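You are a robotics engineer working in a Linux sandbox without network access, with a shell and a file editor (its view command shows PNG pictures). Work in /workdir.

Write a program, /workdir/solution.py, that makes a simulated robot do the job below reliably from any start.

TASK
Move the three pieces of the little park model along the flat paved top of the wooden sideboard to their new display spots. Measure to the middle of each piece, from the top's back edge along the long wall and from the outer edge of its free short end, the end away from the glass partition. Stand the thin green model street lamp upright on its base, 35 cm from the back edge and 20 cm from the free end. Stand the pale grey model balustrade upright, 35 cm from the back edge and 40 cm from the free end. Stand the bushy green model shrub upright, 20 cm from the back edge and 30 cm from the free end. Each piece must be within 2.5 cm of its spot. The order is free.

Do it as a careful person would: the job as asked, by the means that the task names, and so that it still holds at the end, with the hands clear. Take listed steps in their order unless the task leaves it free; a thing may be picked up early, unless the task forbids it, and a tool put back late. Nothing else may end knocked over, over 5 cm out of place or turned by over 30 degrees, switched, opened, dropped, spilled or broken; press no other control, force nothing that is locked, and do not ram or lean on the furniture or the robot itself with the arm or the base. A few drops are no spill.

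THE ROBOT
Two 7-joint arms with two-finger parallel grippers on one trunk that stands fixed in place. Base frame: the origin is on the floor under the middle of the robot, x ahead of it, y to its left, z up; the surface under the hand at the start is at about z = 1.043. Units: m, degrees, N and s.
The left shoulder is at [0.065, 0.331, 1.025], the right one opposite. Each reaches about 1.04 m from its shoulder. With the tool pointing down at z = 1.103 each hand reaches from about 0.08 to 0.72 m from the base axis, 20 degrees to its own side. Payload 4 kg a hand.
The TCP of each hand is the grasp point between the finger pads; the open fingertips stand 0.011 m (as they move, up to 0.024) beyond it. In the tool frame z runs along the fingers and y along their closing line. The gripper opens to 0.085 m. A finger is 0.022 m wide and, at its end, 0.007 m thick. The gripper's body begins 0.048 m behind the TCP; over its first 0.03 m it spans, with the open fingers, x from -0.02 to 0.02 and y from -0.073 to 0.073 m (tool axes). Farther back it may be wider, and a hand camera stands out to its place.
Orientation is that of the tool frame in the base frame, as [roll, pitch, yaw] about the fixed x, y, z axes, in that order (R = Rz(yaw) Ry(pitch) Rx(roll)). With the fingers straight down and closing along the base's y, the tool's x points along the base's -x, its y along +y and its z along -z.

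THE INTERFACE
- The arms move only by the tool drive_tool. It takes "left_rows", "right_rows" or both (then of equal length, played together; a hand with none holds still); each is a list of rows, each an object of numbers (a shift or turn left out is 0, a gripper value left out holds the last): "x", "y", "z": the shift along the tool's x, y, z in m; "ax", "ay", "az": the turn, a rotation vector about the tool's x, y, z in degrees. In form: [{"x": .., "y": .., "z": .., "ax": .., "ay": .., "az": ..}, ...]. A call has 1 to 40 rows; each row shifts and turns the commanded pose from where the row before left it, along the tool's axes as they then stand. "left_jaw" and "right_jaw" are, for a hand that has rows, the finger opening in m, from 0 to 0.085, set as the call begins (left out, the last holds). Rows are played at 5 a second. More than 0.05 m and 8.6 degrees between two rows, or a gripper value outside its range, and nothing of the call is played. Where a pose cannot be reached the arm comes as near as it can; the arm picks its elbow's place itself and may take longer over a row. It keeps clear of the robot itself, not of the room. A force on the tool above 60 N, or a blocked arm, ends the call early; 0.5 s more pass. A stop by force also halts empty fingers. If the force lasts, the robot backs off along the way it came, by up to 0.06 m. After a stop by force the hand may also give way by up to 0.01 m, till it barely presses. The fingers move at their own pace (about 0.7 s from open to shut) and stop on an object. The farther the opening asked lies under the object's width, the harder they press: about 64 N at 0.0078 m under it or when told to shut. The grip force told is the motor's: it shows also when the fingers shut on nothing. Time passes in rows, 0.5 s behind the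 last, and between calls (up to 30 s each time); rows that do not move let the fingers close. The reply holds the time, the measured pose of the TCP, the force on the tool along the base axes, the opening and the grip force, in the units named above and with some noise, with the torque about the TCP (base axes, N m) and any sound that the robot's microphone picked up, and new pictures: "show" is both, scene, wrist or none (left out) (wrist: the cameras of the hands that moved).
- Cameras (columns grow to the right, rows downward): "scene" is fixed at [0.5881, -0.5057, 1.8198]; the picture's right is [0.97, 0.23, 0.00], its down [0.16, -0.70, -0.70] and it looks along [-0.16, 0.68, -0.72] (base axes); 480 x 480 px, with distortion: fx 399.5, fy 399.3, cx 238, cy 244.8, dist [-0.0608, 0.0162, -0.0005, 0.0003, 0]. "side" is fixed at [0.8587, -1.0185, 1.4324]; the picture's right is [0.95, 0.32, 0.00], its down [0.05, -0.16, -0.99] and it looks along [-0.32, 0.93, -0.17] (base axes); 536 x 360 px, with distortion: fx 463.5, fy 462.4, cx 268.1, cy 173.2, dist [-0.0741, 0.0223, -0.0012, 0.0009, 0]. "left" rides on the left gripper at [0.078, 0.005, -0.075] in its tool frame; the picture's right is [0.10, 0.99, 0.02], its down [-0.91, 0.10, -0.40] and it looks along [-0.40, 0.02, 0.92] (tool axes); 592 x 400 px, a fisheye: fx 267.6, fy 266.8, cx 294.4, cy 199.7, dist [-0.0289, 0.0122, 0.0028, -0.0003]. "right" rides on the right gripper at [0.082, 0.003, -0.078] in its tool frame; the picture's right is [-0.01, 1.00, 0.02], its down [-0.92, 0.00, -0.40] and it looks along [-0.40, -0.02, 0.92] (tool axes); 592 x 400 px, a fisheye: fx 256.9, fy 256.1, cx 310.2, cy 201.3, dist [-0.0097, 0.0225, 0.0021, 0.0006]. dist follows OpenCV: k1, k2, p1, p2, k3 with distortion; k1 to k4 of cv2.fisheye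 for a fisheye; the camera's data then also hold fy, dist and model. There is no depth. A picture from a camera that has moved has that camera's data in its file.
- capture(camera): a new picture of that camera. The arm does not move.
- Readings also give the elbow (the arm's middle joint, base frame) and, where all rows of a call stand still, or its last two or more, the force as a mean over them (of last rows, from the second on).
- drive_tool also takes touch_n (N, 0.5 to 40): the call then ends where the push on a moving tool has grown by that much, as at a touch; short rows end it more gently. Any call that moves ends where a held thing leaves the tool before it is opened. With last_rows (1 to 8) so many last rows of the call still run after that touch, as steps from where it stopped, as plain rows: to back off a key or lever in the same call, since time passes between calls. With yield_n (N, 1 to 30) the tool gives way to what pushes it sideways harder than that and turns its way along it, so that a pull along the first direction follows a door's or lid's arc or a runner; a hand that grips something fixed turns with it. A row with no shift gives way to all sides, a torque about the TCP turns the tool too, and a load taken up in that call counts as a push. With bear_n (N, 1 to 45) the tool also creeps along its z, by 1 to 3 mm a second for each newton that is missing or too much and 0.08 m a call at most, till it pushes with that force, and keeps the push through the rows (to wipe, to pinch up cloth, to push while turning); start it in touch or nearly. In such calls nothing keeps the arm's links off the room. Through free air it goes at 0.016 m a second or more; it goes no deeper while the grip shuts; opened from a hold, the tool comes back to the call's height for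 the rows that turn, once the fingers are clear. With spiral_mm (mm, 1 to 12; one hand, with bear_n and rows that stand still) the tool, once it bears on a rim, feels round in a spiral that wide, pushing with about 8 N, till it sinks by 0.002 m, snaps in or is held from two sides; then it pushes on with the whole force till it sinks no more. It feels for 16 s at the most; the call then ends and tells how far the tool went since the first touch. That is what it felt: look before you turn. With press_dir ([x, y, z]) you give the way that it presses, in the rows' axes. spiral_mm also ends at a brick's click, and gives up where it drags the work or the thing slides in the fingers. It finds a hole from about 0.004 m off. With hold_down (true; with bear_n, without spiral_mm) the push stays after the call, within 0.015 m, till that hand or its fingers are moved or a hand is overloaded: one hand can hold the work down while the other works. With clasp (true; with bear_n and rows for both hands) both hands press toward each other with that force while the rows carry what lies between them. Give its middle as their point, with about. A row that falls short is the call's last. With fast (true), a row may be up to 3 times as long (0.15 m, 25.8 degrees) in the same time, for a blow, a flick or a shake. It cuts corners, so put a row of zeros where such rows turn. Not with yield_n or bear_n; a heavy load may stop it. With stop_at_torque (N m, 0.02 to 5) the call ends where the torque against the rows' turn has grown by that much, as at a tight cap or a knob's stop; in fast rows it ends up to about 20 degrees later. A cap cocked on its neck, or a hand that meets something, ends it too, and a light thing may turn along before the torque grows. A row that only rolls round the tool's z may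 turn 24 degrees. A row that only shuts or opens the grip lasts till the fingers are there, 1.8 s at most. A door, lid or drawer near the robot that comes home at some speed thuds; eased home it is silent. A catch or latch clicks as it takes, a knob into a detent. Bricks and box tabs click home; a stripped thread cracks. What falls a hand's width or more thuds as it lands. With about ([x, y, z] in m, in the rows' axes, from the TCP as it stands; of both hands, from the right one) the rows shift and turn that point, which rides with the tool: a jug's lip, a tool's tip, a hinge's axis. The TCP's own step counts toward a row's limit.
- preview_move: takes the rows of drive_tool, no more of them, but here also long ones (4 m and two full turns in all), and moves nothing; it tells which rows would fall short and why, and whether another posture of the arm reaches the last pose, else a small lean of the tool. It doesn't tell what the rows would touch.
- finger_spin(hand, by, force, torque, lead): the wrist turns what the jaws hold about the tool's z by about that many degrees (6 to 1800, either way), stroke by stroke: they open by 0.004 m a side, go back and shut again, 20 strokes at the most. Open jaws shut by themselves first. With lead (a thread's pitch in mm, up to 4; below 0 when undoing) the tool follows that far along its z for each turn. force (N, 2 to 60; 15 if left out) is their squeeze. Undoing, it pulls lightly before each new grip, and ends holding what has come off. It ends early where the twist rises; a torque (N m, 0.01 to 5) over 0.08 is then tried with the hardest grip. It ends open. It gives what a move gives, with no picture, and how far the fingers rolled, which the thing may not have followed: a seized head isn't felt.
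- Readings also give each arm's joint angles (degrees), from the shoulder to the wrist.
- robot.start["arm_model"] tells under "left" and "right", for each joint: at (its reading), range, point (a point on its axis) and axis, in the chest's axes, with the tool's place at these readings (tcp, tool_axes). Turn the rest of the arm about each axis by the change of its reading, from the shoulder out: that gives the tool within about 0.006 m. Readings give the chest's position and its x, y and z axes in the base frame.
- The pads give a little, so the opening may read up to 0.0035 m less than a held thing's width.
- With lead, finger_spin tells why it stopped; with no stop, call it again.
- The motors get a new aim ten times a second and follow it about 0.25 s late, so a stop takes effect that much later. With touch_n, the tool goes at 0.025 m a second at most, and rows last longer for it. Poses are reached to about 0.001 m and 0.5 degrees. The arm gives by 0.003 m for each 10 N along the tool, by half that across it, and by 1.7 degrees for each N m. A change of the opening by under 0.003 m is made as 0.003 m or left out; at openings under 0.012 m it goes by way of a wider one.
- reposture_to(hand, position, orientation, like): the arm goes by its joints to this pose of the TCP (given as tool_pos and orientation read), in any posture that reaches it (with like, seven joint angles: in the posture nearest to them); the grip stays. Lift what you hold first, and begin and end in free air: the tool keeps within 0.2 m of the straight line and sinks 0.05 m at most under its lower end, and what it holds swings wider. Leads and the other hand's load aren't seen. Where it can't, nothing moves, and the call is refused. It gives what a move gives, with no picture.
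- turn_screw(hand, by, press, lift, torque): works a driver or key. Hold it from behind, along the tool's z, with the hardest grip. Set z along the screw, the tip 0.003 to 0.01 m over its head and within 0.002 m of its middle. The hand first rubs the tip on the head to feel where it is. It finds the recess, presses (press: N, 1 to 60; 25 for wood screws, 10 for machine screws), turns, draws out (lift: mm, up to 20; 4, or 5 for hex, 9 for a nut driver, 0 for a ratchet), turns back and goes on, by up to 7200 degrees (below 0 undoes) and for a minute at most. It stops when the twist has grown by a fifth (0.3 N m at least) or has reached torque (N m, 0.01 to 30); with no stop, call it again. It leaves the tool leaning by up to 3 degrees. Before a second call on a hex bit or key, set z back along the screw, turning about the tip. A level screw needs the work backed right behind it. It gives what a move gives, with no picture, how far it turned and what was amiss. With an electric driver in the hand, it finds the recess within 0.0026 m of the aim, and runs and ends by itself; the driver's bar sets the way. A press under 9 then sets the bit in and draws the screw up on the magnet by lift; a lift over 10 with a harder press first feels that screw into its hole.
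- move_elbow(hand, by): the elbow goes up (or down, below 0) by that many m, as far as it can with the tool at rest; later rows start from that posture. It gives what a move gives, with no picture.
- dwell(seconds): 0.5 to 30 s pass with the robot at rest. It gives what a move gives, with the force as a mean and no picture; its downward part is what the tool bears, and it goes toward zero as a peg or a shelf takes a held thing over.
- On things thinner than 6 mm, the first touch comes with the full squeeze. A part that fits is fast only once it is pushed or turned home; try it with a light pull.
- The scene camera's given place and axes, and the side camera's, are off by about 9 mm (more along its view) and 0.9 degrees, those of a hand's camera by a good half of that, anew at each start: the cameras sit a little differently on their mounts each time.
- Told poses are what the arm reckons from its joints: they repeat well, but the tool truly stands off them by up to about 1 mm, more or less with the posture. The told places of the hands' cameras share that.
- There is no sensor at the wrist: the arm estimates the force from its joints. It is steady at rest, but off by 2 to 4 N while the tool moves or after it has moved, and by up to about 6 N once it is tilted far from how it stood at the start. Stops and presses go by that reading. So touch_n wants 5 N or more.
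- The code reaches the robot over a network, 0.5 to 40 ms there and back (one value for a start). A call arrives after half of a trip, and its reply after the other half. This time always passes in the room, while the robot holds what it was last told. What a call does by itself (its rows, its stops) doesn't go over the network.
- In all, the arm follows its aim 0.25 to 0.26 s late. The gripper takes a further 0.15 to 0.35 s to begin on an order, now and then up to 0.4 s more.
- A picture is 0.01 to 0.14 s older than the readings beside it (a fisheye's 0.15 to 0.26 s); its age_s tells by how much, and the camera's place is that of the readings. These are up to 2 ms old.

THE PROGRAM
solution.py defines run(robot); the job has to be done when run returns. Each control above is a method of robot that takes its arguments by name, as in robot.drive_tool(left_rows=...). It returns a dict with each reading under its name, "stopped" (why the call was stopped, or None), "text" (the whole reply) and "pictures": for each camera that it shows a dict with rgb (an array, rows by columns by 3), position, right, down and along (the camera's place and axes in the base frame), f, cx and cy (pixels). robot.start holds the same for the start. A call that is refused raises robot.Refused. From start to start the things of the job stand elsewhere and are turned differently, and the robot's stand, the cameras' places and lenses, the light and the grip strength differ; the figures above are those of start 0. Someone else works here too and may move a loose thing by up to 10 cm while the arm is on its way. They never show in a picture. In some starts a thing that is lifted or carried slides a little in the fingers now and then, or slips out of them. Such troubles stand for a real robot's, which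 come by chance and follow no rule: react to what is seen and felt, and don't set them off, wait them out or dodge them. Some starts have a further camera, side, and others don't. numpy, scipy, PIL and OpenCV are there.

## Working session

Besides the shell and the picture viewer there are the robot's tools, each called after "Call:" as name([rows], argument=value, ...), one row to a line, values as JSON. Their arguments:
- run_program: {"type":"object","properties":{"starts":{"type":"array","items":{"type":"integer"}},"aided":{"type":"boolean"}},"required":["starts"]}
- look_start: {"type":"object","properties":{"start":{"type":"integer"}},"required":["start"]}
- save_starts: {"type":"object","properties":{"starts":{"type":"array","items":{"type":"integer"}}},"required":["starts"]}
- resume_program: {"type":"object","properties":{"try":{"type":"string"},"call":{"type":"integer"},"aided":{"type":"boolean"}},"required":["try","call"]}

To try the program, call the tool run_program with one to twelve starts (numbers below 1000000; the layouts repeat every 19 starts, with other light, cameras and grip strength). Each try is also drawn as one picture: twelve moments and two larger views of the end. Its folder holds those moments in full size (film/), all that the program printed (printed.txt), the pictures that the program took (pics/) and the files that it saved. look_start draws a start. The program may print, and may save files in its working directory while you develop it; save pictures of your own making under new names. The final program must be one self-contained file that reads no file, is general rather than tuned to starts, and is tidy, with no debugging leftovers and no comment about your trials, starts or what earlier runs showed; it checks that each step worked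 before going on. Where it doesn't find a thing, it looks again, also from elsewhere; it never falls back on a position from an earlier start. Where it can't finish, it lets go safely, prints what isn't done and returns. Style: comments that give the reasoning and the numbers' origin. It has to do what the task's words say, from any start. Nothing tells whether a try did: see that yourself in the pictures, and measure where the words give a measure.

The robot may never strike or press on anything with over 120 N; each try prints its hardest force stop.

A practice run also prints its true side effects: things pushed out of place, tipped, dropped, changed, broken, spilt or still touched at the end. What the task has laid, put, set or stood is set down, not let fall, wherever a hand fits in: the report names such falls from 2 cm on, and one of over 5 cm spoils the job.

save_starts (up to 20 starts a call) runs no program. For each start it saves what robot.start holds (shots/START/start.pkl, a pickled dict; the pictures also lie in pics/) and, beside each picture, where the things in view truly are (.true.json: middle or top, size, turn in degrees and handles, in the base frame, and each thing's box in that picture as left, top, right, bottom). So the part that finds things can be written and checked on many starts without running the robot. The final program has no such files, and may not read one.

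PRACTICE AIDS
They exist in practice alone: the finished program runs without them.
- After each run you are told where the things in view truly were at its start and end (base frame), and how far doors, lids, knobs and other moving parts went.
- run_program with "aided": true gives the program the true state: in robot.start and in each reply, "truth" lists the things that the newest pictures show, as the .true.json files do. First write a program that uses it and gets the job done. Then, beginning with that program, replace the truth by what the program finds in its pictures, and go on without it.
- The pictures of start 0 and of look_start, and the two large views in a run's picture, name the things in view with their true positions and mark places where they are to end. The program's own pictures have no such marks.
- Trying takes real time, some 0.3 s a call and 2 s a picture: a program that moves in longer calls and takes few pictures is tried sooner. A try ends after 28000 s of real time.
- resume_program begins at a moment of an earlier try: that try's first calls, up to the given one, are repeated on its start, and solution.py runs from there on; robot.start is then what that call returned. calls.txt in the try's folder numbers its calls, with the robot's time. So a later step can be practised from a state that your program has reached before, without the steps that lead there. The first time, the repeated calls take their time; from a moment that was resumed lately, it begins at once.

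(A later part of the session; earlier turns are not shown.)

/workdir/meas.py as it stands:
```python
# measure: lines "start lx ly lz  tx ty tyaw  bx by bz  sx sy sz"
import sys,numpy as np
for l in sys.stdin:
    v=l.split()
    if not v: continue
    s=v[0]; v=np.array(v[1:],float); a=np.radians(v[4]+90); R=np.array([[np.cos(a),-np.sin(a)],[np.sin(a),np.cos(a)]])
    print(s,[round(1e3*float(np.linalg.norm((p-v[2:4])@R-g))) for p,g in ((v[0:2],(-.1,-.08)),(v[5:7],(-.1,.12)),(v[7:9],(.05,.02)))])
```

Call:
run_program(starts=[760000,760001,760002,760003,760004,760005,760006,760007,760008,760009,760010,760011])

```text
start 760000: the program ran to its end; ended at 210 s after 184 calls; force stops 0; side effects: none; picture: runs/022_start760000/film.png
truly, at the start (base frame, m): model street lamp middle [0.488, 0.598, 1.119], turned -39.0 degrees; sideboard top top [0.602, 0.012, 1.043], turned -84.0 degrees; model balustrade middle [0.569, 0.4, 1.085], turned -47.0 degrees; model shrub middle [0.718, 0.368, 1.079], turned -157.0 degrees
truly, at the end (base frame, m): model street lamp middle [0.51, -0.076, 1.119], turned -90.0 degrees; sideboard top top [0.602, 0.012, 1.043], turned -84.0 degrees; model balustrade middle [0.488, 0.122, 1.085], turned -105.0 degrees; model shrub middle [0.648, 0.038, 1.079], turned 152.0 degrees
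Done: the lamp stands 35.1 cm from the back edge and 20.0 cm from the free end.
Done: the balustrade stands 35.0 cm from the back edge and 40.1 cm from the free end.
Done: the shrub stands 20.1 cm from the back edge and 29.9 cm from the free end.

start 760001: the program ran to its end; ended at 225 s after 190 calls; force stops 0; side effects: none; picture: runs/022_start760001/film.png
truly, at the start (base frame, m): model street lamp middle [0.52, 0.267, 1.117], turned -64.0 degrees; sideboard top top [0.657, -0.054, 1.044], turned -88.0 degrees; model balustrade middle [0.606, 0.536, 1.087], turned -59.0 degrees; model shrub middle [0.843, 0.5, 1.08], turned -123.0 degrees
truly, at the end (base frame, m): model street lamp middle [0.56, -0.133, 1.117], turned -73.0 degrees; sideboard top top [0.657, -0.054, 1.044], turned -88.0 degrees; model balustrade middle [0.554, 0.064, 1.087], turned -150.0 degrees; model shrub middle [0.709, -0.032, 1.08], turned -165.0 degrees
Done: the lamp stands 35.1 cm from the back edge and 20.1 cm from the free end.
Done: the balustrade stands 35.0 cm from the back edge and 39.8 cm from the free end.
Done: the shrub stands 19.9 cm from the back edge and 30.0 cm from the free end.

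start 760002: the program ran to its end; ended at 206 s after 184 calls; force stops 0; side effects: none; picture: runs/022_start760002/film.png
truly, at the start (base frame, m): model street lamp middle [0.361, 0.434, 1.116], turned -58.0 degrees; sideboard top top [0.65, 0.042, 1.045], turned -85.0 degrees; model balustrade middle [0.587, 0.587, 1.093], turned -48.0 degrees; model shrub middle [0.751, 0.383, 1.083], turned 79.0 degrees
truly, at the end (base frame, m): model street lamp middle [0.557, -0.044, 1.116], turned -75.0 degrees; sideboard top top [0.65, 0.042, 1.045], turned -85.0 degrees; model balustrade middle [0.539, 0.154, 1.093], turned -105.0 degrees; model shrub middle [0.697, 0.068, 1.083], turned 44.0 degrees
Done: the lamp stands 35.2 cm from the back edge and 20.1 cm from the free end.
Done: the balustrade stands 35.0 cm from the back edge and 40.1 cm from the free end.
Done: the shrub stands 20.1 cm from the back edge and 29.9 cm from the free end.

start 760003: the program ran to its end; ended at 218 s after 194 calls; force stops 0; side effects: none; picture: runs/022_start760003/film.png
truly, at the start (base frame, m): model street lamp middle [0.489, 0.503, 1.106], turned -63.0 degrees; sideboard top top [0.68, -0.138, 1.034], turned -96.0 degrees; model balustrade middle [0.532, 0.278, 1.079], turned -55.0 degrees; model shrub middle [0.908, 0.361, 1.069], turned 146.0 degrees
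truly, at the end (base frame, m): model street lamp middle [0.57, -0.204, 1.106], turned 164.0 degrees; sideboard top top [0.68, -0.138, 1.034], turned -96.0 degrees; model balustrade middle [0.592, -0.005, 1.079], turned -105.0 degrees; model shrub middle [0.729, -0.119, 1.069], turned 90.0 degrees
Done: the lamp stands 35.1 cm from the back edge and 20.1 cm from the free end.
Done: the balustrade stands 34.9 cm from the back edge and 40.1 cm from the free end.
Done: the shrub stands 20.1 cm from the back edge and 29.9 cm from the free end.

start 760004: the program ran to its end; ended at 205 s after 188 calls; force stops 0; side effects: none; picture: runs/022_start760004/film.png
truly, at the start (base frame, m): model street lamp middle [0.524, 0.191, 1.117], turned -55.0 degrees; sideboard top top [0.604, 0.01, 1.038], turned -85.0 degrees; model balustrade middle [0.669, 0.612, 1.085], turned -54.0 degrees; model shrub middle [0.688, 0.268, 1.077], turned -123.0 degrees
truly, at the end (base frame, m): model street lamp middle [0.511, -0.075, 1.117], turned -57.0 degrees; sideboard top top [0.604, 0.01, 1.038], turned -85.0 degrees; model balustrade middle [0.497, 0.121, 1.085], turned -105.0 degrees; model shrub middle [0.655, 0.034, 1.077], turned -135.0 degrees
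Planning anew: the balustrade is not where it was
Done: the lamp stands 35.0 cm from the back edge and 20.3 cm from the free end.
Done: the balustrade stands 35.0 cm from the back edge and 40.0 cm from the free end.
Done: the shrub stands 19.9 cm from the back edge and 30.0 cm from the free end.

start 760005: the program ran to its end; ended at 225 s after 202 calls; force stops 0; side effects: none; picture: runs/022_start760005/film.png
truly, at the start (base frame, m): model street lamp middle [0.501, 0.407, 1.11], turned -63.0 degrees; sideboard top top [0.594, -0.057, 1.036], turned -90.0 degrees; model balustrade middle [0.518, 0.539, 1.083], turned -67.0 degrees; model shrub middle [0.77, 0.302, 1.071], turned -59.0 degrees
truly, at the end (base frame, m): model street lamp middle [0.494, -0.134, 1.11], turned -76.0 degrees; sideboard top top [0.594, -0.057, 1.036], turned -90.0 degrees; model balustrade middle [0.497, 0.066, 1.083], turned -120.0 degrees; model shrub middle [0.648, -0.037, 1.071], turned -104.0 degrees
Planning anew: the balustrade is not where it was
Done: the lamp stands 35.1 cm from the back edge and 20.1 cm from the free end.
Done: the balustrade stands 35.0 cm from the back edge and 40.1 cm from the free end.
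Done: the shrub stands 20.0 cm from the back edge and 30.0 cm from the free end.

start 760006: the program ran to its end; ended at 231 s after 205 calls; force stops 0; side effects: none; picture: runs/022_start760006/film.png
truly, at the start (base frame, m): model street lamp middle [0.614, 0.587, 1.114], turned -57.0 degrees; sideboard top top [0.692, -0.029, 1.034], turned -89.0 degrees; model balustrade middle [0.749, 0.365, 1.078], turned -36.0 degrees; model shrub middle [0.766, 0.59, 1.069], turned -78.0 degrees
truly, at the end (base frame, m): model street lamp middle [0.592, -0.106, 1.114], turned 177.0 degrees; sideboard top top [0.692, -0.029, 1.034], turned -89.0 degrees; model balustrade middle [0.59, 0.094, 1.078], turned -90.0 degrees; model shrub middle [0.741, -0.007, 1.069], turned -164.0 degrees
Planning anew: the shrub is not where it was
Done: the lamp stands 34.9 cm from the back edge and 20.2 cm from the free end.
Done: the balustrade stands 35.0 cm from the back edge and 40.1 cm from the free end.
Done: the shrub stands 20.0 cm from the back edge and 29.9 cm from the free end.

start 760007: the program ran to its end; ended at 215 s after 191 calls; force stops 0; side effects: none; picture: runs/022_start760007/film.png
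truly, at the start (base frame, m): model street lamp middle [0.616, 0.498, 1.119], turned -68.0 degrees; sideboard top top [0.694, -0.031, 1.044], turned -91.0 degrees; model balustrade middle [0.712, 0.395, 1.089], turned -68.0 degrees; model shrub middle [0.574, 0.353, 1.082], turned 153.0 degrees
truly, at the end (base frame, m): model street lamp middle [0.59, -0.105, 1.119], turned 165.0 degrees; sideboard top top [0.694, -0.031, 1.044], turned -91.0 degrees; model balustrade middle [0.596, 0.093, 1.089], turned -105.0 degrees; model shrub middle [0.742, -0.011, 1.082], turned 151.0 degrees
Done: the lamp stands 35.2 cm from the back edge and 20.2 cm from the free end.
Done: the balustrade stands 35.0 cm from the back edge and 39.9 cm from the free end.
Done: the shrub stands 20.0 cm from the back edge and 30.0 cm from the free end.

start 760008: the program ran to its end; ended at 234 s after 208 calls; force stops 0; side effects: none; picture: runs/022_start760008/film.png
truly, at the start (base frame, m): model street lamp middle [0.641, 0.473, 1.112], turned -49.0 degrees; sideboard top top [0.707, -0.035, 1.036], turned -87.0 degrees; model balustrade middle [0.522, 0.528, 1.08], turned -33.0 degrees; model shrub middle [0.747, 0.448, 1.071], turned 153.0 degrees
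truly, at the end (base frame, m): model street lamp middle [0.609, -0.118, 1.112], turned -76.0 degrees; sideboard top top [0.707, -0.035, 1.036], turned -87.0 degrees; model balustrade middle [0.599, 0.083, 1.08], turned -105.0 degrees; model shrub middle [0.753, -0.01, 1.071], turned 75.0 degrees
Planning anew: the shrub is not where it was
Done: the lamp stands 35.2 cm from the back edge and 19.9 cm from the free end.
Done: the balustrade stands 35.0 cm from the back edge and 40.0 cm from the free end.
Done: the shrub stands 20.1 cm from the back edge and 29.9 cm from the free end.

start 760009: the program ran to its end; ended at 218 s after 186 calls; force stops 0; side effects: none; picture: runs/022_start760009/film.png
truly, at the start (base frame, m): model street lamp middle [0.53, 0.165, 1.12], turned -56.0 degrees; sideboard top top [0.706, -0.122, 1.044], turned -96.0 degrees; model balustrade middle [0.659, 0.336, 1.088], turned -75.0 degrees; model shrub middle [0.958, 0.449, 1.078], turned -146.0 degrees
truly, at the end (base frame, m): model street lamp middle [0.6, -0.19, 1.12], turned -55.0 degrees; sideboard top top [0.706, -0.122, 1.044], turned -96.0 degrees; model balustrade middle [0.621, 0.008, 1.088], turned -120.0 degrees; model shrub middle [0.758, -0.109, 1.078], turned 106.0 degrees
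Done: the lamp stands 35.0 cm from the back edge and 20.2 cm from the free end.
Done: the balustrade stands 35.0 cm from the back edge and 40.1 cm from the free end.
Done: the shrub stands 20.1 cm from the back edge and 29.9 cm from the free end.

start 760010: the program ran to its end; ended at 242 s after 187 calls; force stops 0; side effects: none; picture: runs/022_start760010/film.png
truly, at the start (base frame, m): model street lamp middle [0.555, 0.233, 1.123], turned -59.0 degrees; sideboard top top [0.667, -0.008, 1.054], turned -88.0 degrees; model balustrade middle [0.459, 0.596, 1.101], turned -44.0 degrees; model shrub middle [0.643, 0.466, 1.089], turned 41.0 degrees
truly, at the end (base frame, m): model street lamp middle [0.57, -0.087, 1.123], turned -60.0 degrees; sideboard top top [0.667, -0.008, 1.054], turned -88.0 degrees; model balustrade middle [0.563, 0.108, 1.101], turned -105.0 degrees; model shrub middle [0.715, 0.015, 1.089], turned -29.0 degrees
Done: the lamp stands 35.0 cm from the back edge and 20.4 cm from the free end.
Done: the balustrade stands 35.0 cm from the back edge and 39.9 cm from the free end.
Done: the shrub stands 20.1 cm from the back edge and 29.9 cm from the free end.

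start 760011: the program ran to its end; ended at 247 s after 189 calls; force stops 0; side effects: none; picture: runs/022_start760011/film.png
truly, at the start (base frame, m): model street lamp middle [0.437, 0.233, 1.115], turned -82.0 degrees; sideboard top top [0.663, -0.088, 1.04], turned -93.0 degrees; model balustrade middle [0.603, 0.366, 1.087], turned -46.0 degrees; model shrub middle [0.443, 0.541, 1.076], turned 21.0 degrees
truly, at the end (base frame, m): model street lamp middle [0.559, -0.16, 1.115], turned -77.0 degrees; sideboard top top [0.663, -0.088, 1.04], turned -93.0 degrees; model balustrade middle [0.571, 0.038, 1.087], turned -105.0 degrees; model shrub middle [0.715, -0.069, 1.076], turned -29.0 degrees
Done: the lamp stands 35.1 cm from the back edge and 20.0 cm from the free end.
Done: the balustrade stands 35.0 cm from the back edge and 39.9 cm from the free end.
Done: the shrub stands 20.0 cm from the back edge and 30.0 cm from the free end.
```

```bash
cd /workdir && python meas.py <<'E'
760000 0.51 -0.076 0.602 0.012 -84 0.488 0.122 0.648 0.038
760001 0.56 -0.133 0.657 -0.054 -88 0.554 0.064 0.709 -0.032
760002 0.557 -0.044 0.65 0.042 -85 0.539 0.154 0.697 0.068
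760003 0.57 -0.204 0.68 -0.138 -96 0.592 -0.005 0.729 -0.119
760004 0.511 -0.075 0.604 0.01 -85 0.497 0.121 0.655 0.034
760005 0.494 -0.134 0.594 -0.057 -90 0.497 0.066 0.648 -0.037
760006 0.592 -0.106 0.692 -0.029 -89 0.59 0.094 0.741 -0.007
760007 0.59 -0.105 0.694 -0.031 -91 0.596 0.093 0.742 -0.011
760008 0.609 -0.118 0.707 -0.035 -87 0.599 0.083 0.753 -0.01
760009 0.6 -0.19 0.706 -0.122 -96 0.621 0.008 0.758 -0.109
760010 0.57 -0.087 0.667 -0.008 -88 0.563 0.108 0.715 0.015
760011 0.559 -0.16 0.663 -0.088 -93 0.571 0.038 0.715 -0.069
E
```

```text
760000 [2, 2, 2]
760001 [4, 2, 3]
760002 [2, 1, 2]
760003 [4, 3, 5]
760004 [3, 3, 3]
760005 [3, 4, 4]
760006 [5, 5, 1]
760007 [5, 2, 2]
760008 [3, 4, 4]
760009 [2, 2, 2]
760010 [4, 0, 2]
760011 [3, 2, 2]
```

View /workdir/runs/022_start760006/film.png

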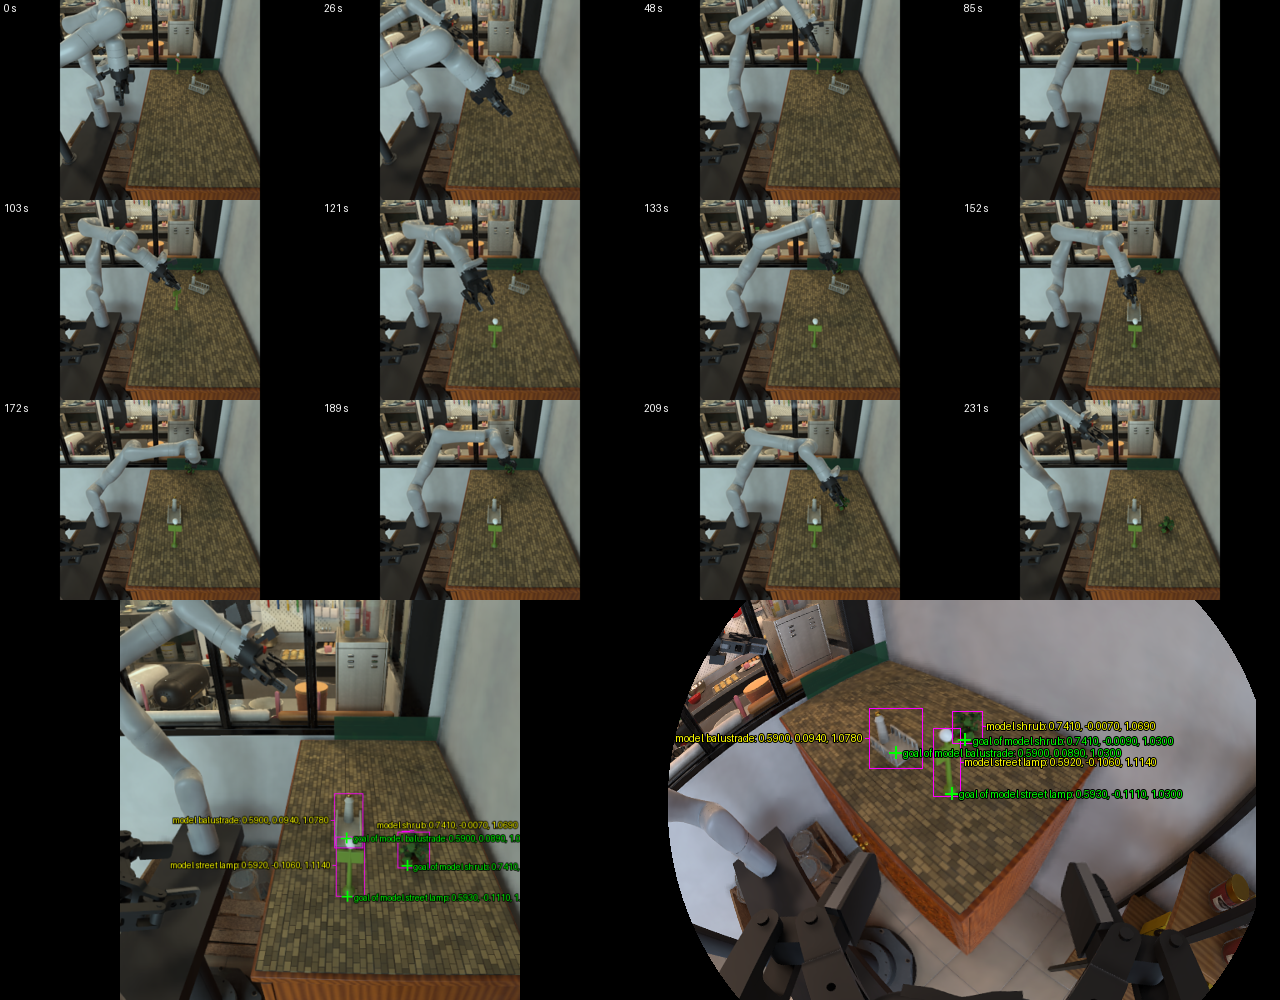

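Call:
run_program(starts=[760012,760013,760014,760015,760016,760017,760018,831407,246813,913579,468024,135791])

```text
start 760012: the program ran to its end; ended at 242 s after 197 calls; force stops 0; side effects: none; picture: runs/023_start760012/film.png
truly, at the start (base frame, m): model street lamp middle [0.515, 0.55, 1.121], turned -38.0 degrees; sideboard top top [0.742, -0.003, 1.049], turned -83.0 degrees; model balustrade middle [0.612, 0.426, 1.091], turned -53.0 degrees; model shrub middle [0.769, 0.63, 1.086], turned -65.0 degrees
truly, at the end (base frame, m): model street lamp middle [0.652, -0.089, 1.121], turned -72.0 degrees; sideboard top top [0.742, -0.003, 1.049], turned -83.0 degrees; model balustrade middle [0.628, 0.108, 1.091], turned -106.0 degrees; model shrub middle [0.79, 0.025, 1.086], turned -149.0 degrees
Done: the lamp stands 35.0 cm from the back edge and 20.3 cm from the free end.
Done: the balustrade stands 35.0 cm from the back edge and 40.1 cm from the free end.
Done: the shrub stands 20.0 cm from the back edge and 30.0 cm from the free end.

start 760013: the program ran to its end; ended at 236 s after 212 calls; force stops 0; side effects: none; picture: runs/023_start760013/film.png
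truly, at the start (base frame, m): model street lamp middle [0.59, 0.22, 1.128], turned -77.0 degrees; sideboard top top [0.692, -0.133, 1.052], turned -94.0 degrees; model balustrade middle [0.723, 0.306, 1.096], turned -40.0 degrees; model shrub middle [0.533, 0.476, 1.09], turned 59.0 degrees
truly, at the end (base frame, m): model street lamp middle [0.587, -0.204, 1.128], turned -72.0 degrees; sideboard top top [0.692, -0.133, 1.052], turned -94.0 degrees; model balustrade middle [0.6, -0.005, 1.096], turned -121.0 degrees; model shrub middle [0.743, -0.113, 1.09], turned -29.0 degrees; rolling pin middle [0.596, 0.643, 1.114], turned -4.0 degrees
Planning anew: the balustrade is not where it was
Done: the lamp stands 34.9 cm from the back edge and 20.1 cm from the free end.
Done: the balustrade stands 35.0 cm from the back edge and 39.8 cm from the free end.
Done: the shrub stands 20.0 cm from the back edge and 29.9 cm from the free end.

start 760014: the program ran to its end; ended at 212 s after 188 calls; force stops 0; side effects: none; picture: runs/023_start760014/film.png
truly, at the start (base frame, m): model street lamp middle [0.542, 0.617, 1.127], turned -61.0 degrees; sideboard top top [0.721, 0.014, 1.052], turned -89.0 degrees; model balustrade middle [0.608, 0.306, 1.096], turned -46.0 degrees; model shrub middle [0.852, 0.508, 1.088], turned -93.0 degrees; rolling pin middle [-0.047, 0.764, 1.113], turned 1.0 degrees; silicone spatula middle [0.258, 0.951, 1.03], turned -62.0 degrees; rolling pin middle [0.558, 0.778, 1.113], turned 1.0 degrees; utensil beaker middle [0.251, 0.947, 0.968], turned -22.0 degrees; silicone spatula middle [0.506, 0.874, 1.041], turned -13.0 degrees
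truly, at the end (base frame, m): model street lamp middle [0.625, -0.065, 1.127], turned -178.0 degrees; sideboard top top [0.721, 0.014, 1.052], turned -89.0 degrees; model balustrade middle [0.62, 0.134, 1.096], turned -90.0 degrees; model shrub middle [0.772, 0.036, 1.088], turned -135.0 degrees
Done: the lamp stands 34.8 cm from the back edge and 20.2 cm from the free end.
Done: the balustrade stands 34.9 cm from the back edge and 40.1 cm from the free end.
Done: the shrub stands 20.0 cm from the back edge and 30.1 cm from the free end.

start 760015: the program ran to its end; ended at 223 s after 195 calls; force stops 0; side effects: none; picture: runs/023_start760015/film.png
truly, at the start (base frame, m): model street lamp middle [0.459, 0.283, 1.117], turned -77.0 degrees; sideboard top top [0.648, -0.122, 1.047], turned -94.0 degrees; model balustrade middle [0.576, 0.471, 1.089], turned -67.0 degrees; model shrub middle [0.799, 0.472, 1.082], turned -11.0 degrees
truly, at the end (base frame, m): model street lamp middle [0.545, -0.191, 1.117], turned -77.0 degrees; sideboard top top [0.648, -0.122, 1.047], turned -94.0 degrees; model balustrade middle [0.557, 0.007, 1.089], turned -135.0 degrees; model shrub middle [0.701, -0.103, 1.082], turned -89.0 degrees; rolling pin middle [0.555, 0.654, 1.109], turned -4.0 degrees
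Done: the lamp stands 34.9 cm from the back edge and 20.2 cm from the free end.
Done: the balustrade stands 35.0 cm from the back edge and 40.1 cm from the free end.
Done: the shrub stands 20.1 cm from the back edge and 29.9 cm from the free end.

start 760016: the program ran to its end; ended at 241 s after 233 calls; force stops 0; side effects: none; picture: runs/023_start760016/film.png
truly, at the start (base frame, m): model street lamp middle [0.481, 0.227, 1.121], turned -67.0 degrees; sideboard top top [0.654, -0.117, 1.045], turned -96.0 degrees; model balustrade middle [0.611, 0.325, 1.093], turned -75.0 degrees; model shrub middle [0.877, 0.226, 1.081], turned -114.0 degrees
truly, at the end (base frame, m): model street lamp middle [0.549, -0.182, 1.121], turned -74.0 degrees; sideboard top top [0.654, -0.117, 1.045], turned -96.0 degrees; model balustrade middle [0.568, 0.016, 1.093], turned -120.0 degrees; model shrub middle [0.708, -0.099, 1.081], turned -104.0 degrees
Planning anew: the shrub has slid in the fingers
Planning anew: the left hand did not arrive: stopped in row 2 (left hand): the held thing left the tool; the commanded pose is now the measured one
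Done: the lamp stands 35.0 cm from the back edge and 20.2 cm from the free end.
Done: the balustrade stands 35.0 cm from the back edge and 40.1 cm from the free end.
Done: the shrub stands 20.1 cm from the back edge and 30.1 cm from the free end.

start 760017: the program ran to its end; ended at 241 s after 212 calls; force stops 0; side effects: none; picture: runs/023_start760017/film.png
truly, at the start (base frame, m): model street lamp middle [0.795, 0.588, 1.119], turned -54.0 degrees; sideboard top top [0.715, 0.006, 1.042], turned -85.0 degrees; model balustrade middle [0.46, 0.54, 1.087], turned -50.0 degrees; model shrub middle [0.807, 0.397, 1.08], turned -143.0 degrees
truly, at the end (base frame, m): model street lamp middle [0.621, -0.082, 1.119], turned -93.0 degrees; sideboard top top [0.715, 0.006, 1.042], turned -85.0 degrees; model balustrade middle [0.605, 0.117, 1.087], turned -90.0 degrees; model shrub middle [0.762, 0.031, 1.08], turned 151.0 degrees
Planning anew: the left hand did not arrive: stopped in row 19 (left hand): the held thing left the tool; the commanded pose is now the measured one
Done: the lamp stands 35.1 cm from the back edge and 19.8 cm from the free end.
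Done: the balustrade stands 35.0 cm from the back edge and 39.9 cm from the free end.
Done: the shrub stands 20.0 cm from the back edge and 30.1 cm from the free end.

start 760018: the program ran to its end; ended at 262 s after 231 calls; force stops 0; side effects: none; picture: runs/023_start760018/film.png
truly, at the start (base frame, m): model street lamp middle [0.595, 0.438, 1.118], turned -53.0 degrees; sideboard top top [0.668, -0.086, 1.046], turned -93.0 degrees; model balustrade middle [0.619, 0.203, 1.09], turned -69.0 degrees; model shrub middle [0.791, 0.548, 1.079], turned 155.0 degrees
truly, at the end (base frame, m): model street lamp middle [0.565, -0.159, 1.118], turned -76.0 degrees; sideboard top top [0.668, -0.086, 1.046], turned -93.0 degrees; model balustrade middle [0.577, 0.041, 1.09], turned -105.0 degrees; model shrub middle [0.719, -0.069, 1.079], turned 151.0 degrees
Planning anew: the shrub is not where it was
Planning anew: the left hand did not arrive: stopped in row 10 (left hand): the held thing left the tool; the commanded pose is now the measured one
Done: the lamp stands 34.9 cm from the back edge and 20.0 cm from the free end.
Done: the balustrade stands 35.0 cm from the back edge and 40.1 cm from the free end.
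Done: the shrub stands 20.0 cm from the back edge and 30.1 cm from the free end.

start 831407: the program ran to its end; ended at 219 s after 188 calls; force stops 0; side effects: none; picture: runs/023_start831407/film.png
truly, at the start (base frame, m): model street lamp middle [0.501, 0.407, 1.11], turned -63.0 degrees; sideboard top top [0.594, -0.057, 1.036], turned -90.0 degrees; model balustrade middle [0.518, 0.539, 1.083], turned -67.0 degrees; model shrub middle [0.77, 0.302, 1.071], turned -59.0 degrees
truly, at the end (base frame, m): model street lamp middle [0.496, -0.133, 1.11], turned -75.0 degrees; sideboard top top [0.594, -0.057, 1.036], turned -90.0 degrees; model balustrade middle [0.497, 0.064, 1.083], turned 179.0 degrees; model shrub middle [0.648, -0.038, 1.071], turned -104.0 degrees
Done: the lamp stands 35.0 cm from the back edge and 20.1 cm from the free end.
Done: the balustrade stands 35.1 cm from the back edge and 39.8 cm from the free end.
Done: the shrub stands 20.0 cm from the back edge and 29.9 cm from the free end.

start 246813: the program ran to its end; ended at 234 s after 209 calls; force stops 0; side effects: none; picture: runs/023_start246813/film.png
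truly, at the start (base frame, m): model street lamp middle [0.489, 0.503, 1.106], turned -63.0 degrees; sideboard top top [0.68, -0.138, 1.034], turned -96.0 degrees; model balustrade middle [0.532, 0.278, 1.079], turned -55.0 degrees; model shrub middle [0.908, 0.361, 1.069], turned 146.0 degrees
truly, at the end (base frame, m): model street lamp middle [0.574, -0.204, 1.106], turned 166.0 degrees; sideboard top top [0.68, -0.138, 1.034], turned -96.0 degrees; model balustrade middle [0.593, -0.006, 1.079], turned -90.0 degrees; model shrub middle [0.731, -0.121, 1.069], turned 136.0 degrees
Planning anew: the balustrade is not where it was
Done: the lamp stands 35.0 cm from the back edge and 20.2 cm from the free end.
Done: the balustrade stands 35.0 cm from the back edge and 40.1 cm from the free end.
Done: the shrub stands 20.0 cm from the back edge and 30.0 cm from the free end.

start 913579: the program ran to its end; ended at 213 s after 183 calls; force stops 0; side effects: none; picture: runs/023_start913579/film.png
truly, at the start (base frame, m): model street lamp middle [0.361, 0.434, 1.116], turned -58.0 degrees; sideboard top top [0.65, 0.043, 1.045], turned -85.0 degrees; model balustrade middle [0.587, 0.587, 1.093], turned -48.0 degrees; model shrub middle [0.751, 0.384, 1.083], turned 79.0 degrees
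truly, at the end (base frame, m): model street lamp middle [0.559, -0.044, 1.116], turned -60.0 degrees; sideboard top top [0.65, 0.043, 1.045], turned -85.0 degrees; model balustrade middle [0.541, 0.155, 1.093], turned -105.0 degrees; model shrub middle [0.699, 0.069, 1.083], turned 43.0 degrees
Done: the lamp stands 35.1 cm from the back edge and 20.0 cm from the free end.
Done: the balustrade stands 35.1 cm from the back edge and 40.0 cm from the free end.
Done: the shrub stands 20.0 cm from the back edge and 30.0 cm from the free end.

start 468024: the program ran to its end; ended at 202 s after 180 calls; force stops 0; side effects: none; picture: runs/023_start468024/film.png
truly, at the start (base frame, m): model street lamp middle [0.481, 0.227, 1.121], turned -67.0 degrees; sideboard top top [0.654, -0.117, 1.045], turned -96.0 degrees; model balustrade middle [0.611, 0.325, 1.093], turned -75.0 degrees; model shrub middle [0.877, 0.226, 1.081], turned -114.0 degrees
truly, at the end (base frame, m): model street lamp middle [0.547, -0.185, 1.121], turned -73.0 degrees; sideboard top top [0.654, -0.117, 1.045], turned -96.0 degrees; model balustrade middle [0.568, 0.014, 1.093], turned -120.0 degrees; model shrub middle [0.707, -0.102, 1.081], turned -149.0 degrees
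Done: the lamp stands 35.0 cm from the back edge and 20.0 cm from the free end.
Done: the balustrade stands 34.9 cm from the back edge and 40.0 cm from the free end.
Done: the shrub stands 19.9 cm from the back edge and 30.0 cm from the free end.

start 135791: the program ran to its end; ended at 248 s after 234 calls; force stops 0; side effects: none; picture: runs/023_start135791/film.png
truly, at the start (base frame, m): model street lamp middle [0.795, 0.588, 1.119], turned -54.0 degrees; sideboard top top [0.715, 0.006, 1.042], turned -85.0 degrees; model balustrade middle [0.46, 0.54, 1.087], turned -50.0 degrees; model shrub middle [0.807, 0.397, 1.08], turned -143.0 degrees
truly, at the end (base frame, m): model street lamp middle [0.623, -0.08, 1.119], turned -89.0 degrees; sideboard top top [0.715, 0.006, 1.042], turned -85.0 degrees; model balustrade middle [0.606, 0.118, 1.087], turned -75.0 degrees; model shrub middle [0.763, 0.029, 1.08], turned 150.0 degrees
Planning anew: the balustrade has slid in the fingers
Planning anew: the balustrade is not where it was
Done: the lamp stands 35.1 cm from the back edge and 20.0 cm from the free end.
Done: the balustrade stands 35.0 cm from the back edge and 40.0 cm from the free end.
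Done: the shrub stands 20.0 cm from the back edge and 29.9 cm from the free end.
```

```bash
cd /workdir && python meas.py <<'E'
760012 0.652 -0.089 0.742 -0.003 -83 0.628 0.108 0.79 0.025
760013 0.587 -0.204 0.692 -0.133 -94 0.6 -0.005 0.743 -0.113
760014 0.625 -0.065 0.721 0.014 -89 0.62 0.134 0.772 0.036
760015 0.545 -0.191 0.648 -0.122 -94 0.557 0.007 0.701 -0.103
760016 0.549 -0.182 0.654 -0.117 -96 0.568 0.016 0.708 -0.099
760017 0.621 -0.082 0.715 0.006 -85 0.605 0.117 0.762 0.031
760018 0.565 -0.159 0.668 -0.086 -93 0.577 0.041 0.719 -0.069
831407 0.496 -0.133 0.594 -0.057 -90 0.497 0.064 0.648 -0.038
246813 0.574 -0.204 0.68 -0.138 -96 0.593 -0.006 0.731 -0.121
913579 0.559 -0.044 0.65 0.043 -85 0.541 0.155 0.699 0.069
468024 0.547 -0.185 0.654 -0.117 -96 0.568 0.014 0.707 -0.102
135791 0.623 -0.08 0.715 0.006 -85 0.606 0.118 0.763 0.029
E
grep -H "Planning anew\|NOT DONE\|Stopped" runs/02[23]_*/printed.txt | cut -c1-170; cmp solution.py v/solution_elbow.py && echo same
```

```text
760012 [6, 4, 2]
760013 [2, 1, 4]
760014 [4, 2, 2]
760015 [4, 2, 3]
760016 [5, 3, 4]
760017 [1, 0, 1]
760018 [2, 3, 0]
831407 [4, 3, 4]
246813 [4, 2, 2]
913579 [2, 2, 2]
468024 [1, 2, 1]
135791 [2, 2, 1]
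runs/022_start760004/printed.txt:Planning anew: the balustrade is not where it was
runs/022_start760005/printed.txt:Planning anew: the balustrade is not where it was
runs/022_start760006/printed.txt:Planning anew: the shrub is not where it was
runs/022_start760008/printed.txt:Planning anew: the shrub is not where it was
runs/023_start135791/printed.txt:Planning anew: the balustrade has slid in the fingers
runs/023_start135791/printed.txt:Planning anew: the balustrade is not where it was
runs/023_start246813/printed.txt:Planning anew: the balustrade is not where it was
runs/023_start760013/printed.txt:Planning anew: the balustrade is not where it was
runs/023_start760016/printed.txt:Planning anew: the shrub has slid in the fingers
runs/023_start760016/printed.txt:Planning anew: the left hand did not arrive: stopped in row 2 (left hand): the held thing left the tool; the commanded pose is now the me
runs/023_start760017/printed.txt:Planning anew: the left hand did not arrive: stopped in row 19 (left hand): the held thing left the tool; the commanded pose is now the m
runs/023_start760018/printed.txt:Planning anew: the shrub is not where it was
runs/023_start760018/printed.txt:Planning anew: the left hand did not arrive: stopped in row 10 (left hand): the held thing left the tool; the commanded pose is now the m
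same
```

View /workdir/runs/023_start760017/film.png

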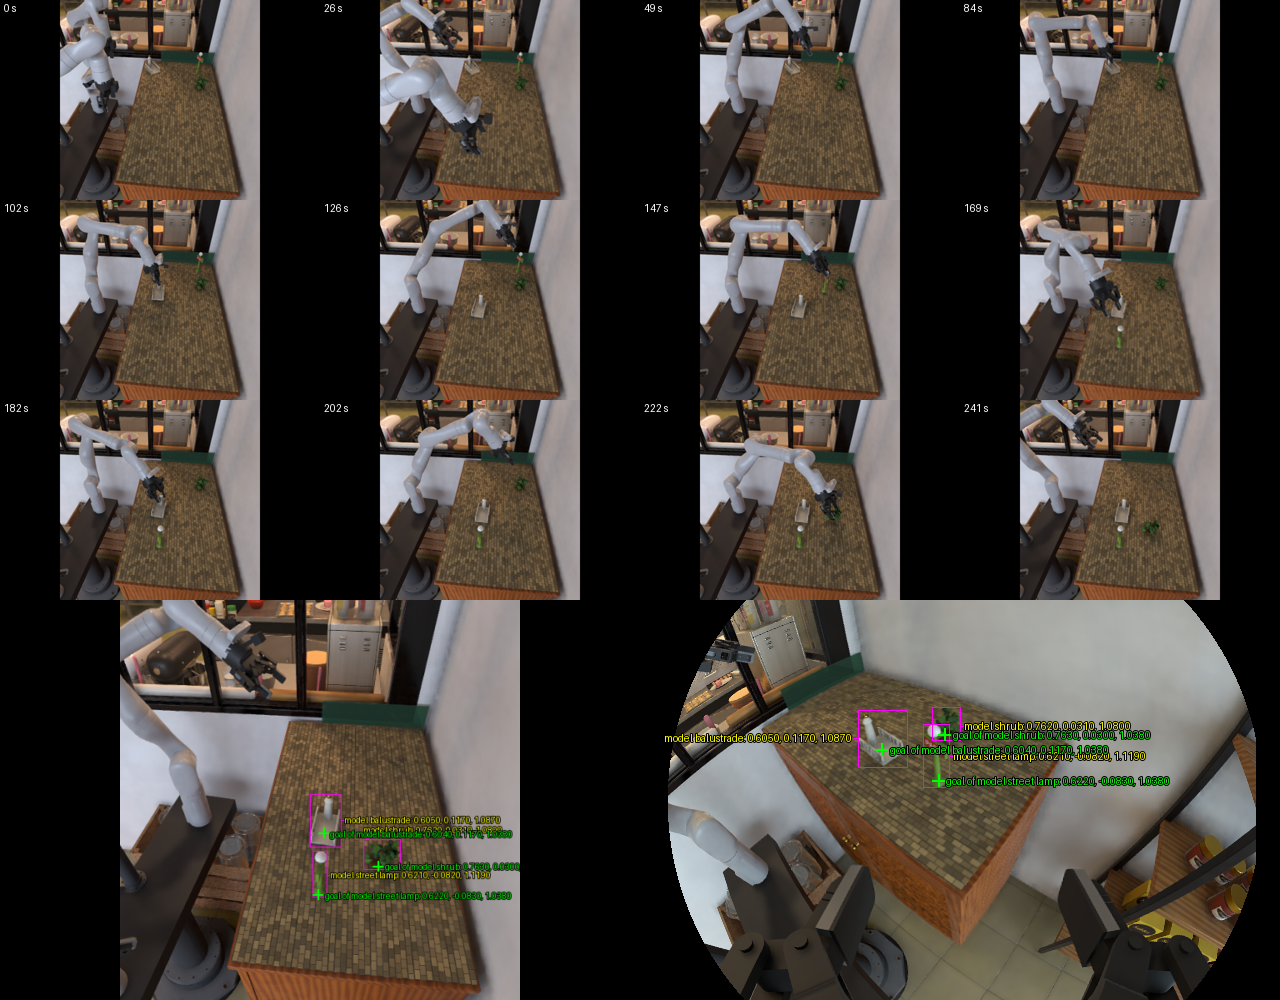

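View /workdir/runs/023_start760018/film.png

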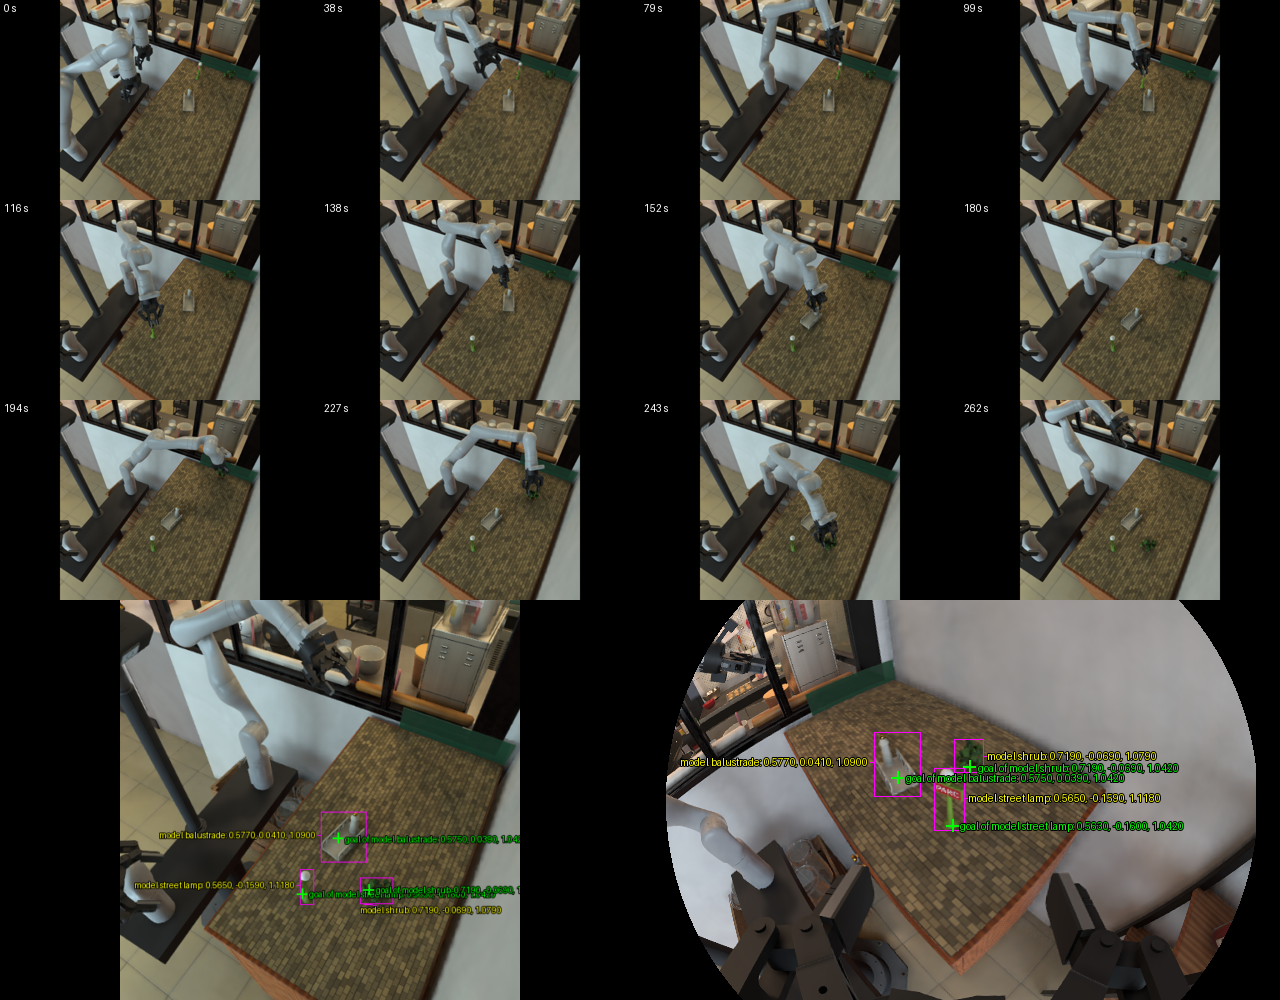

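View /workdir/runs/023_start760016/film.png

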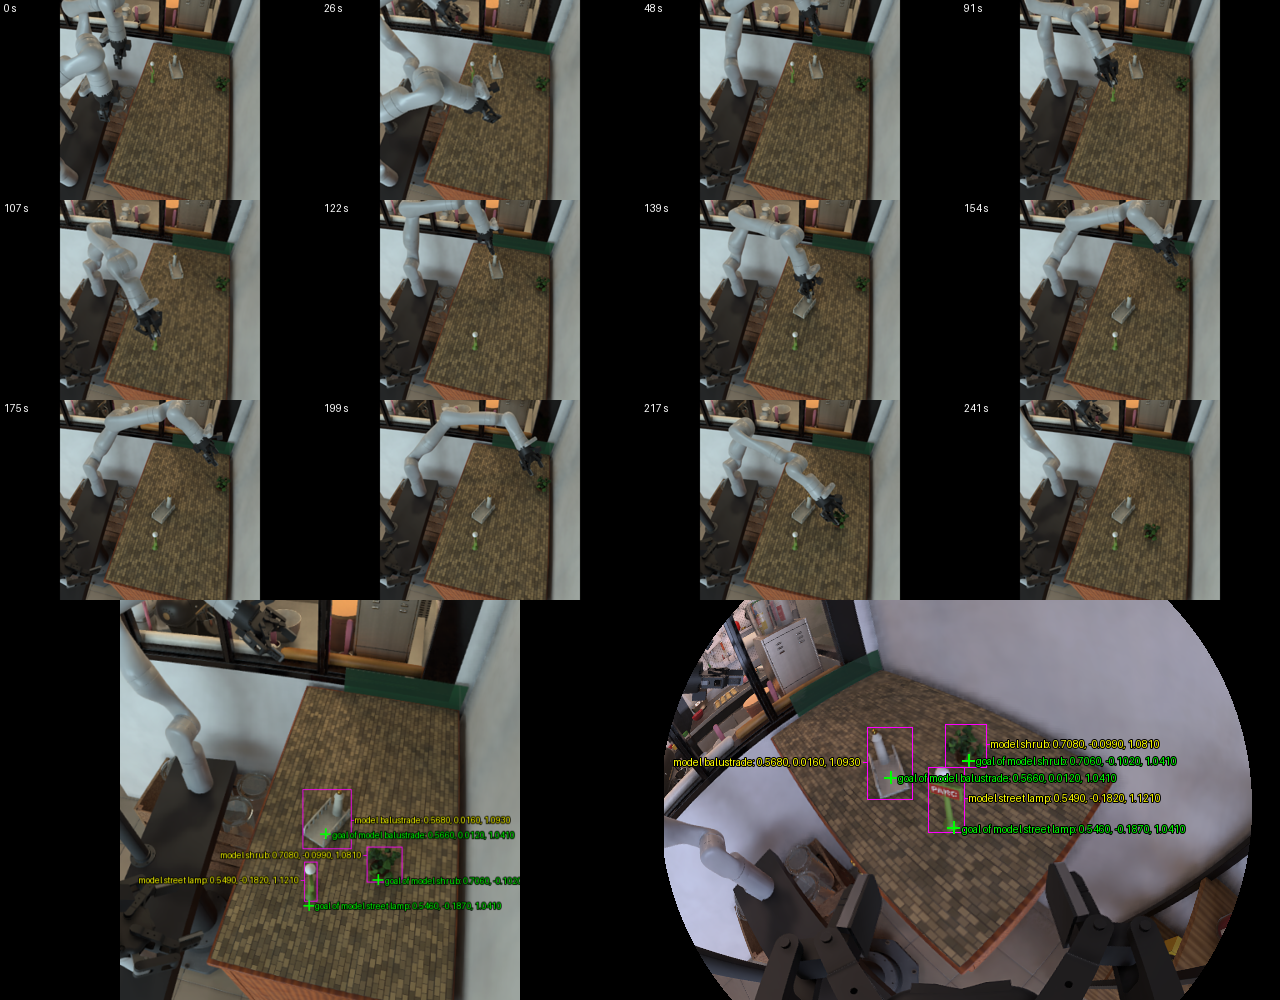

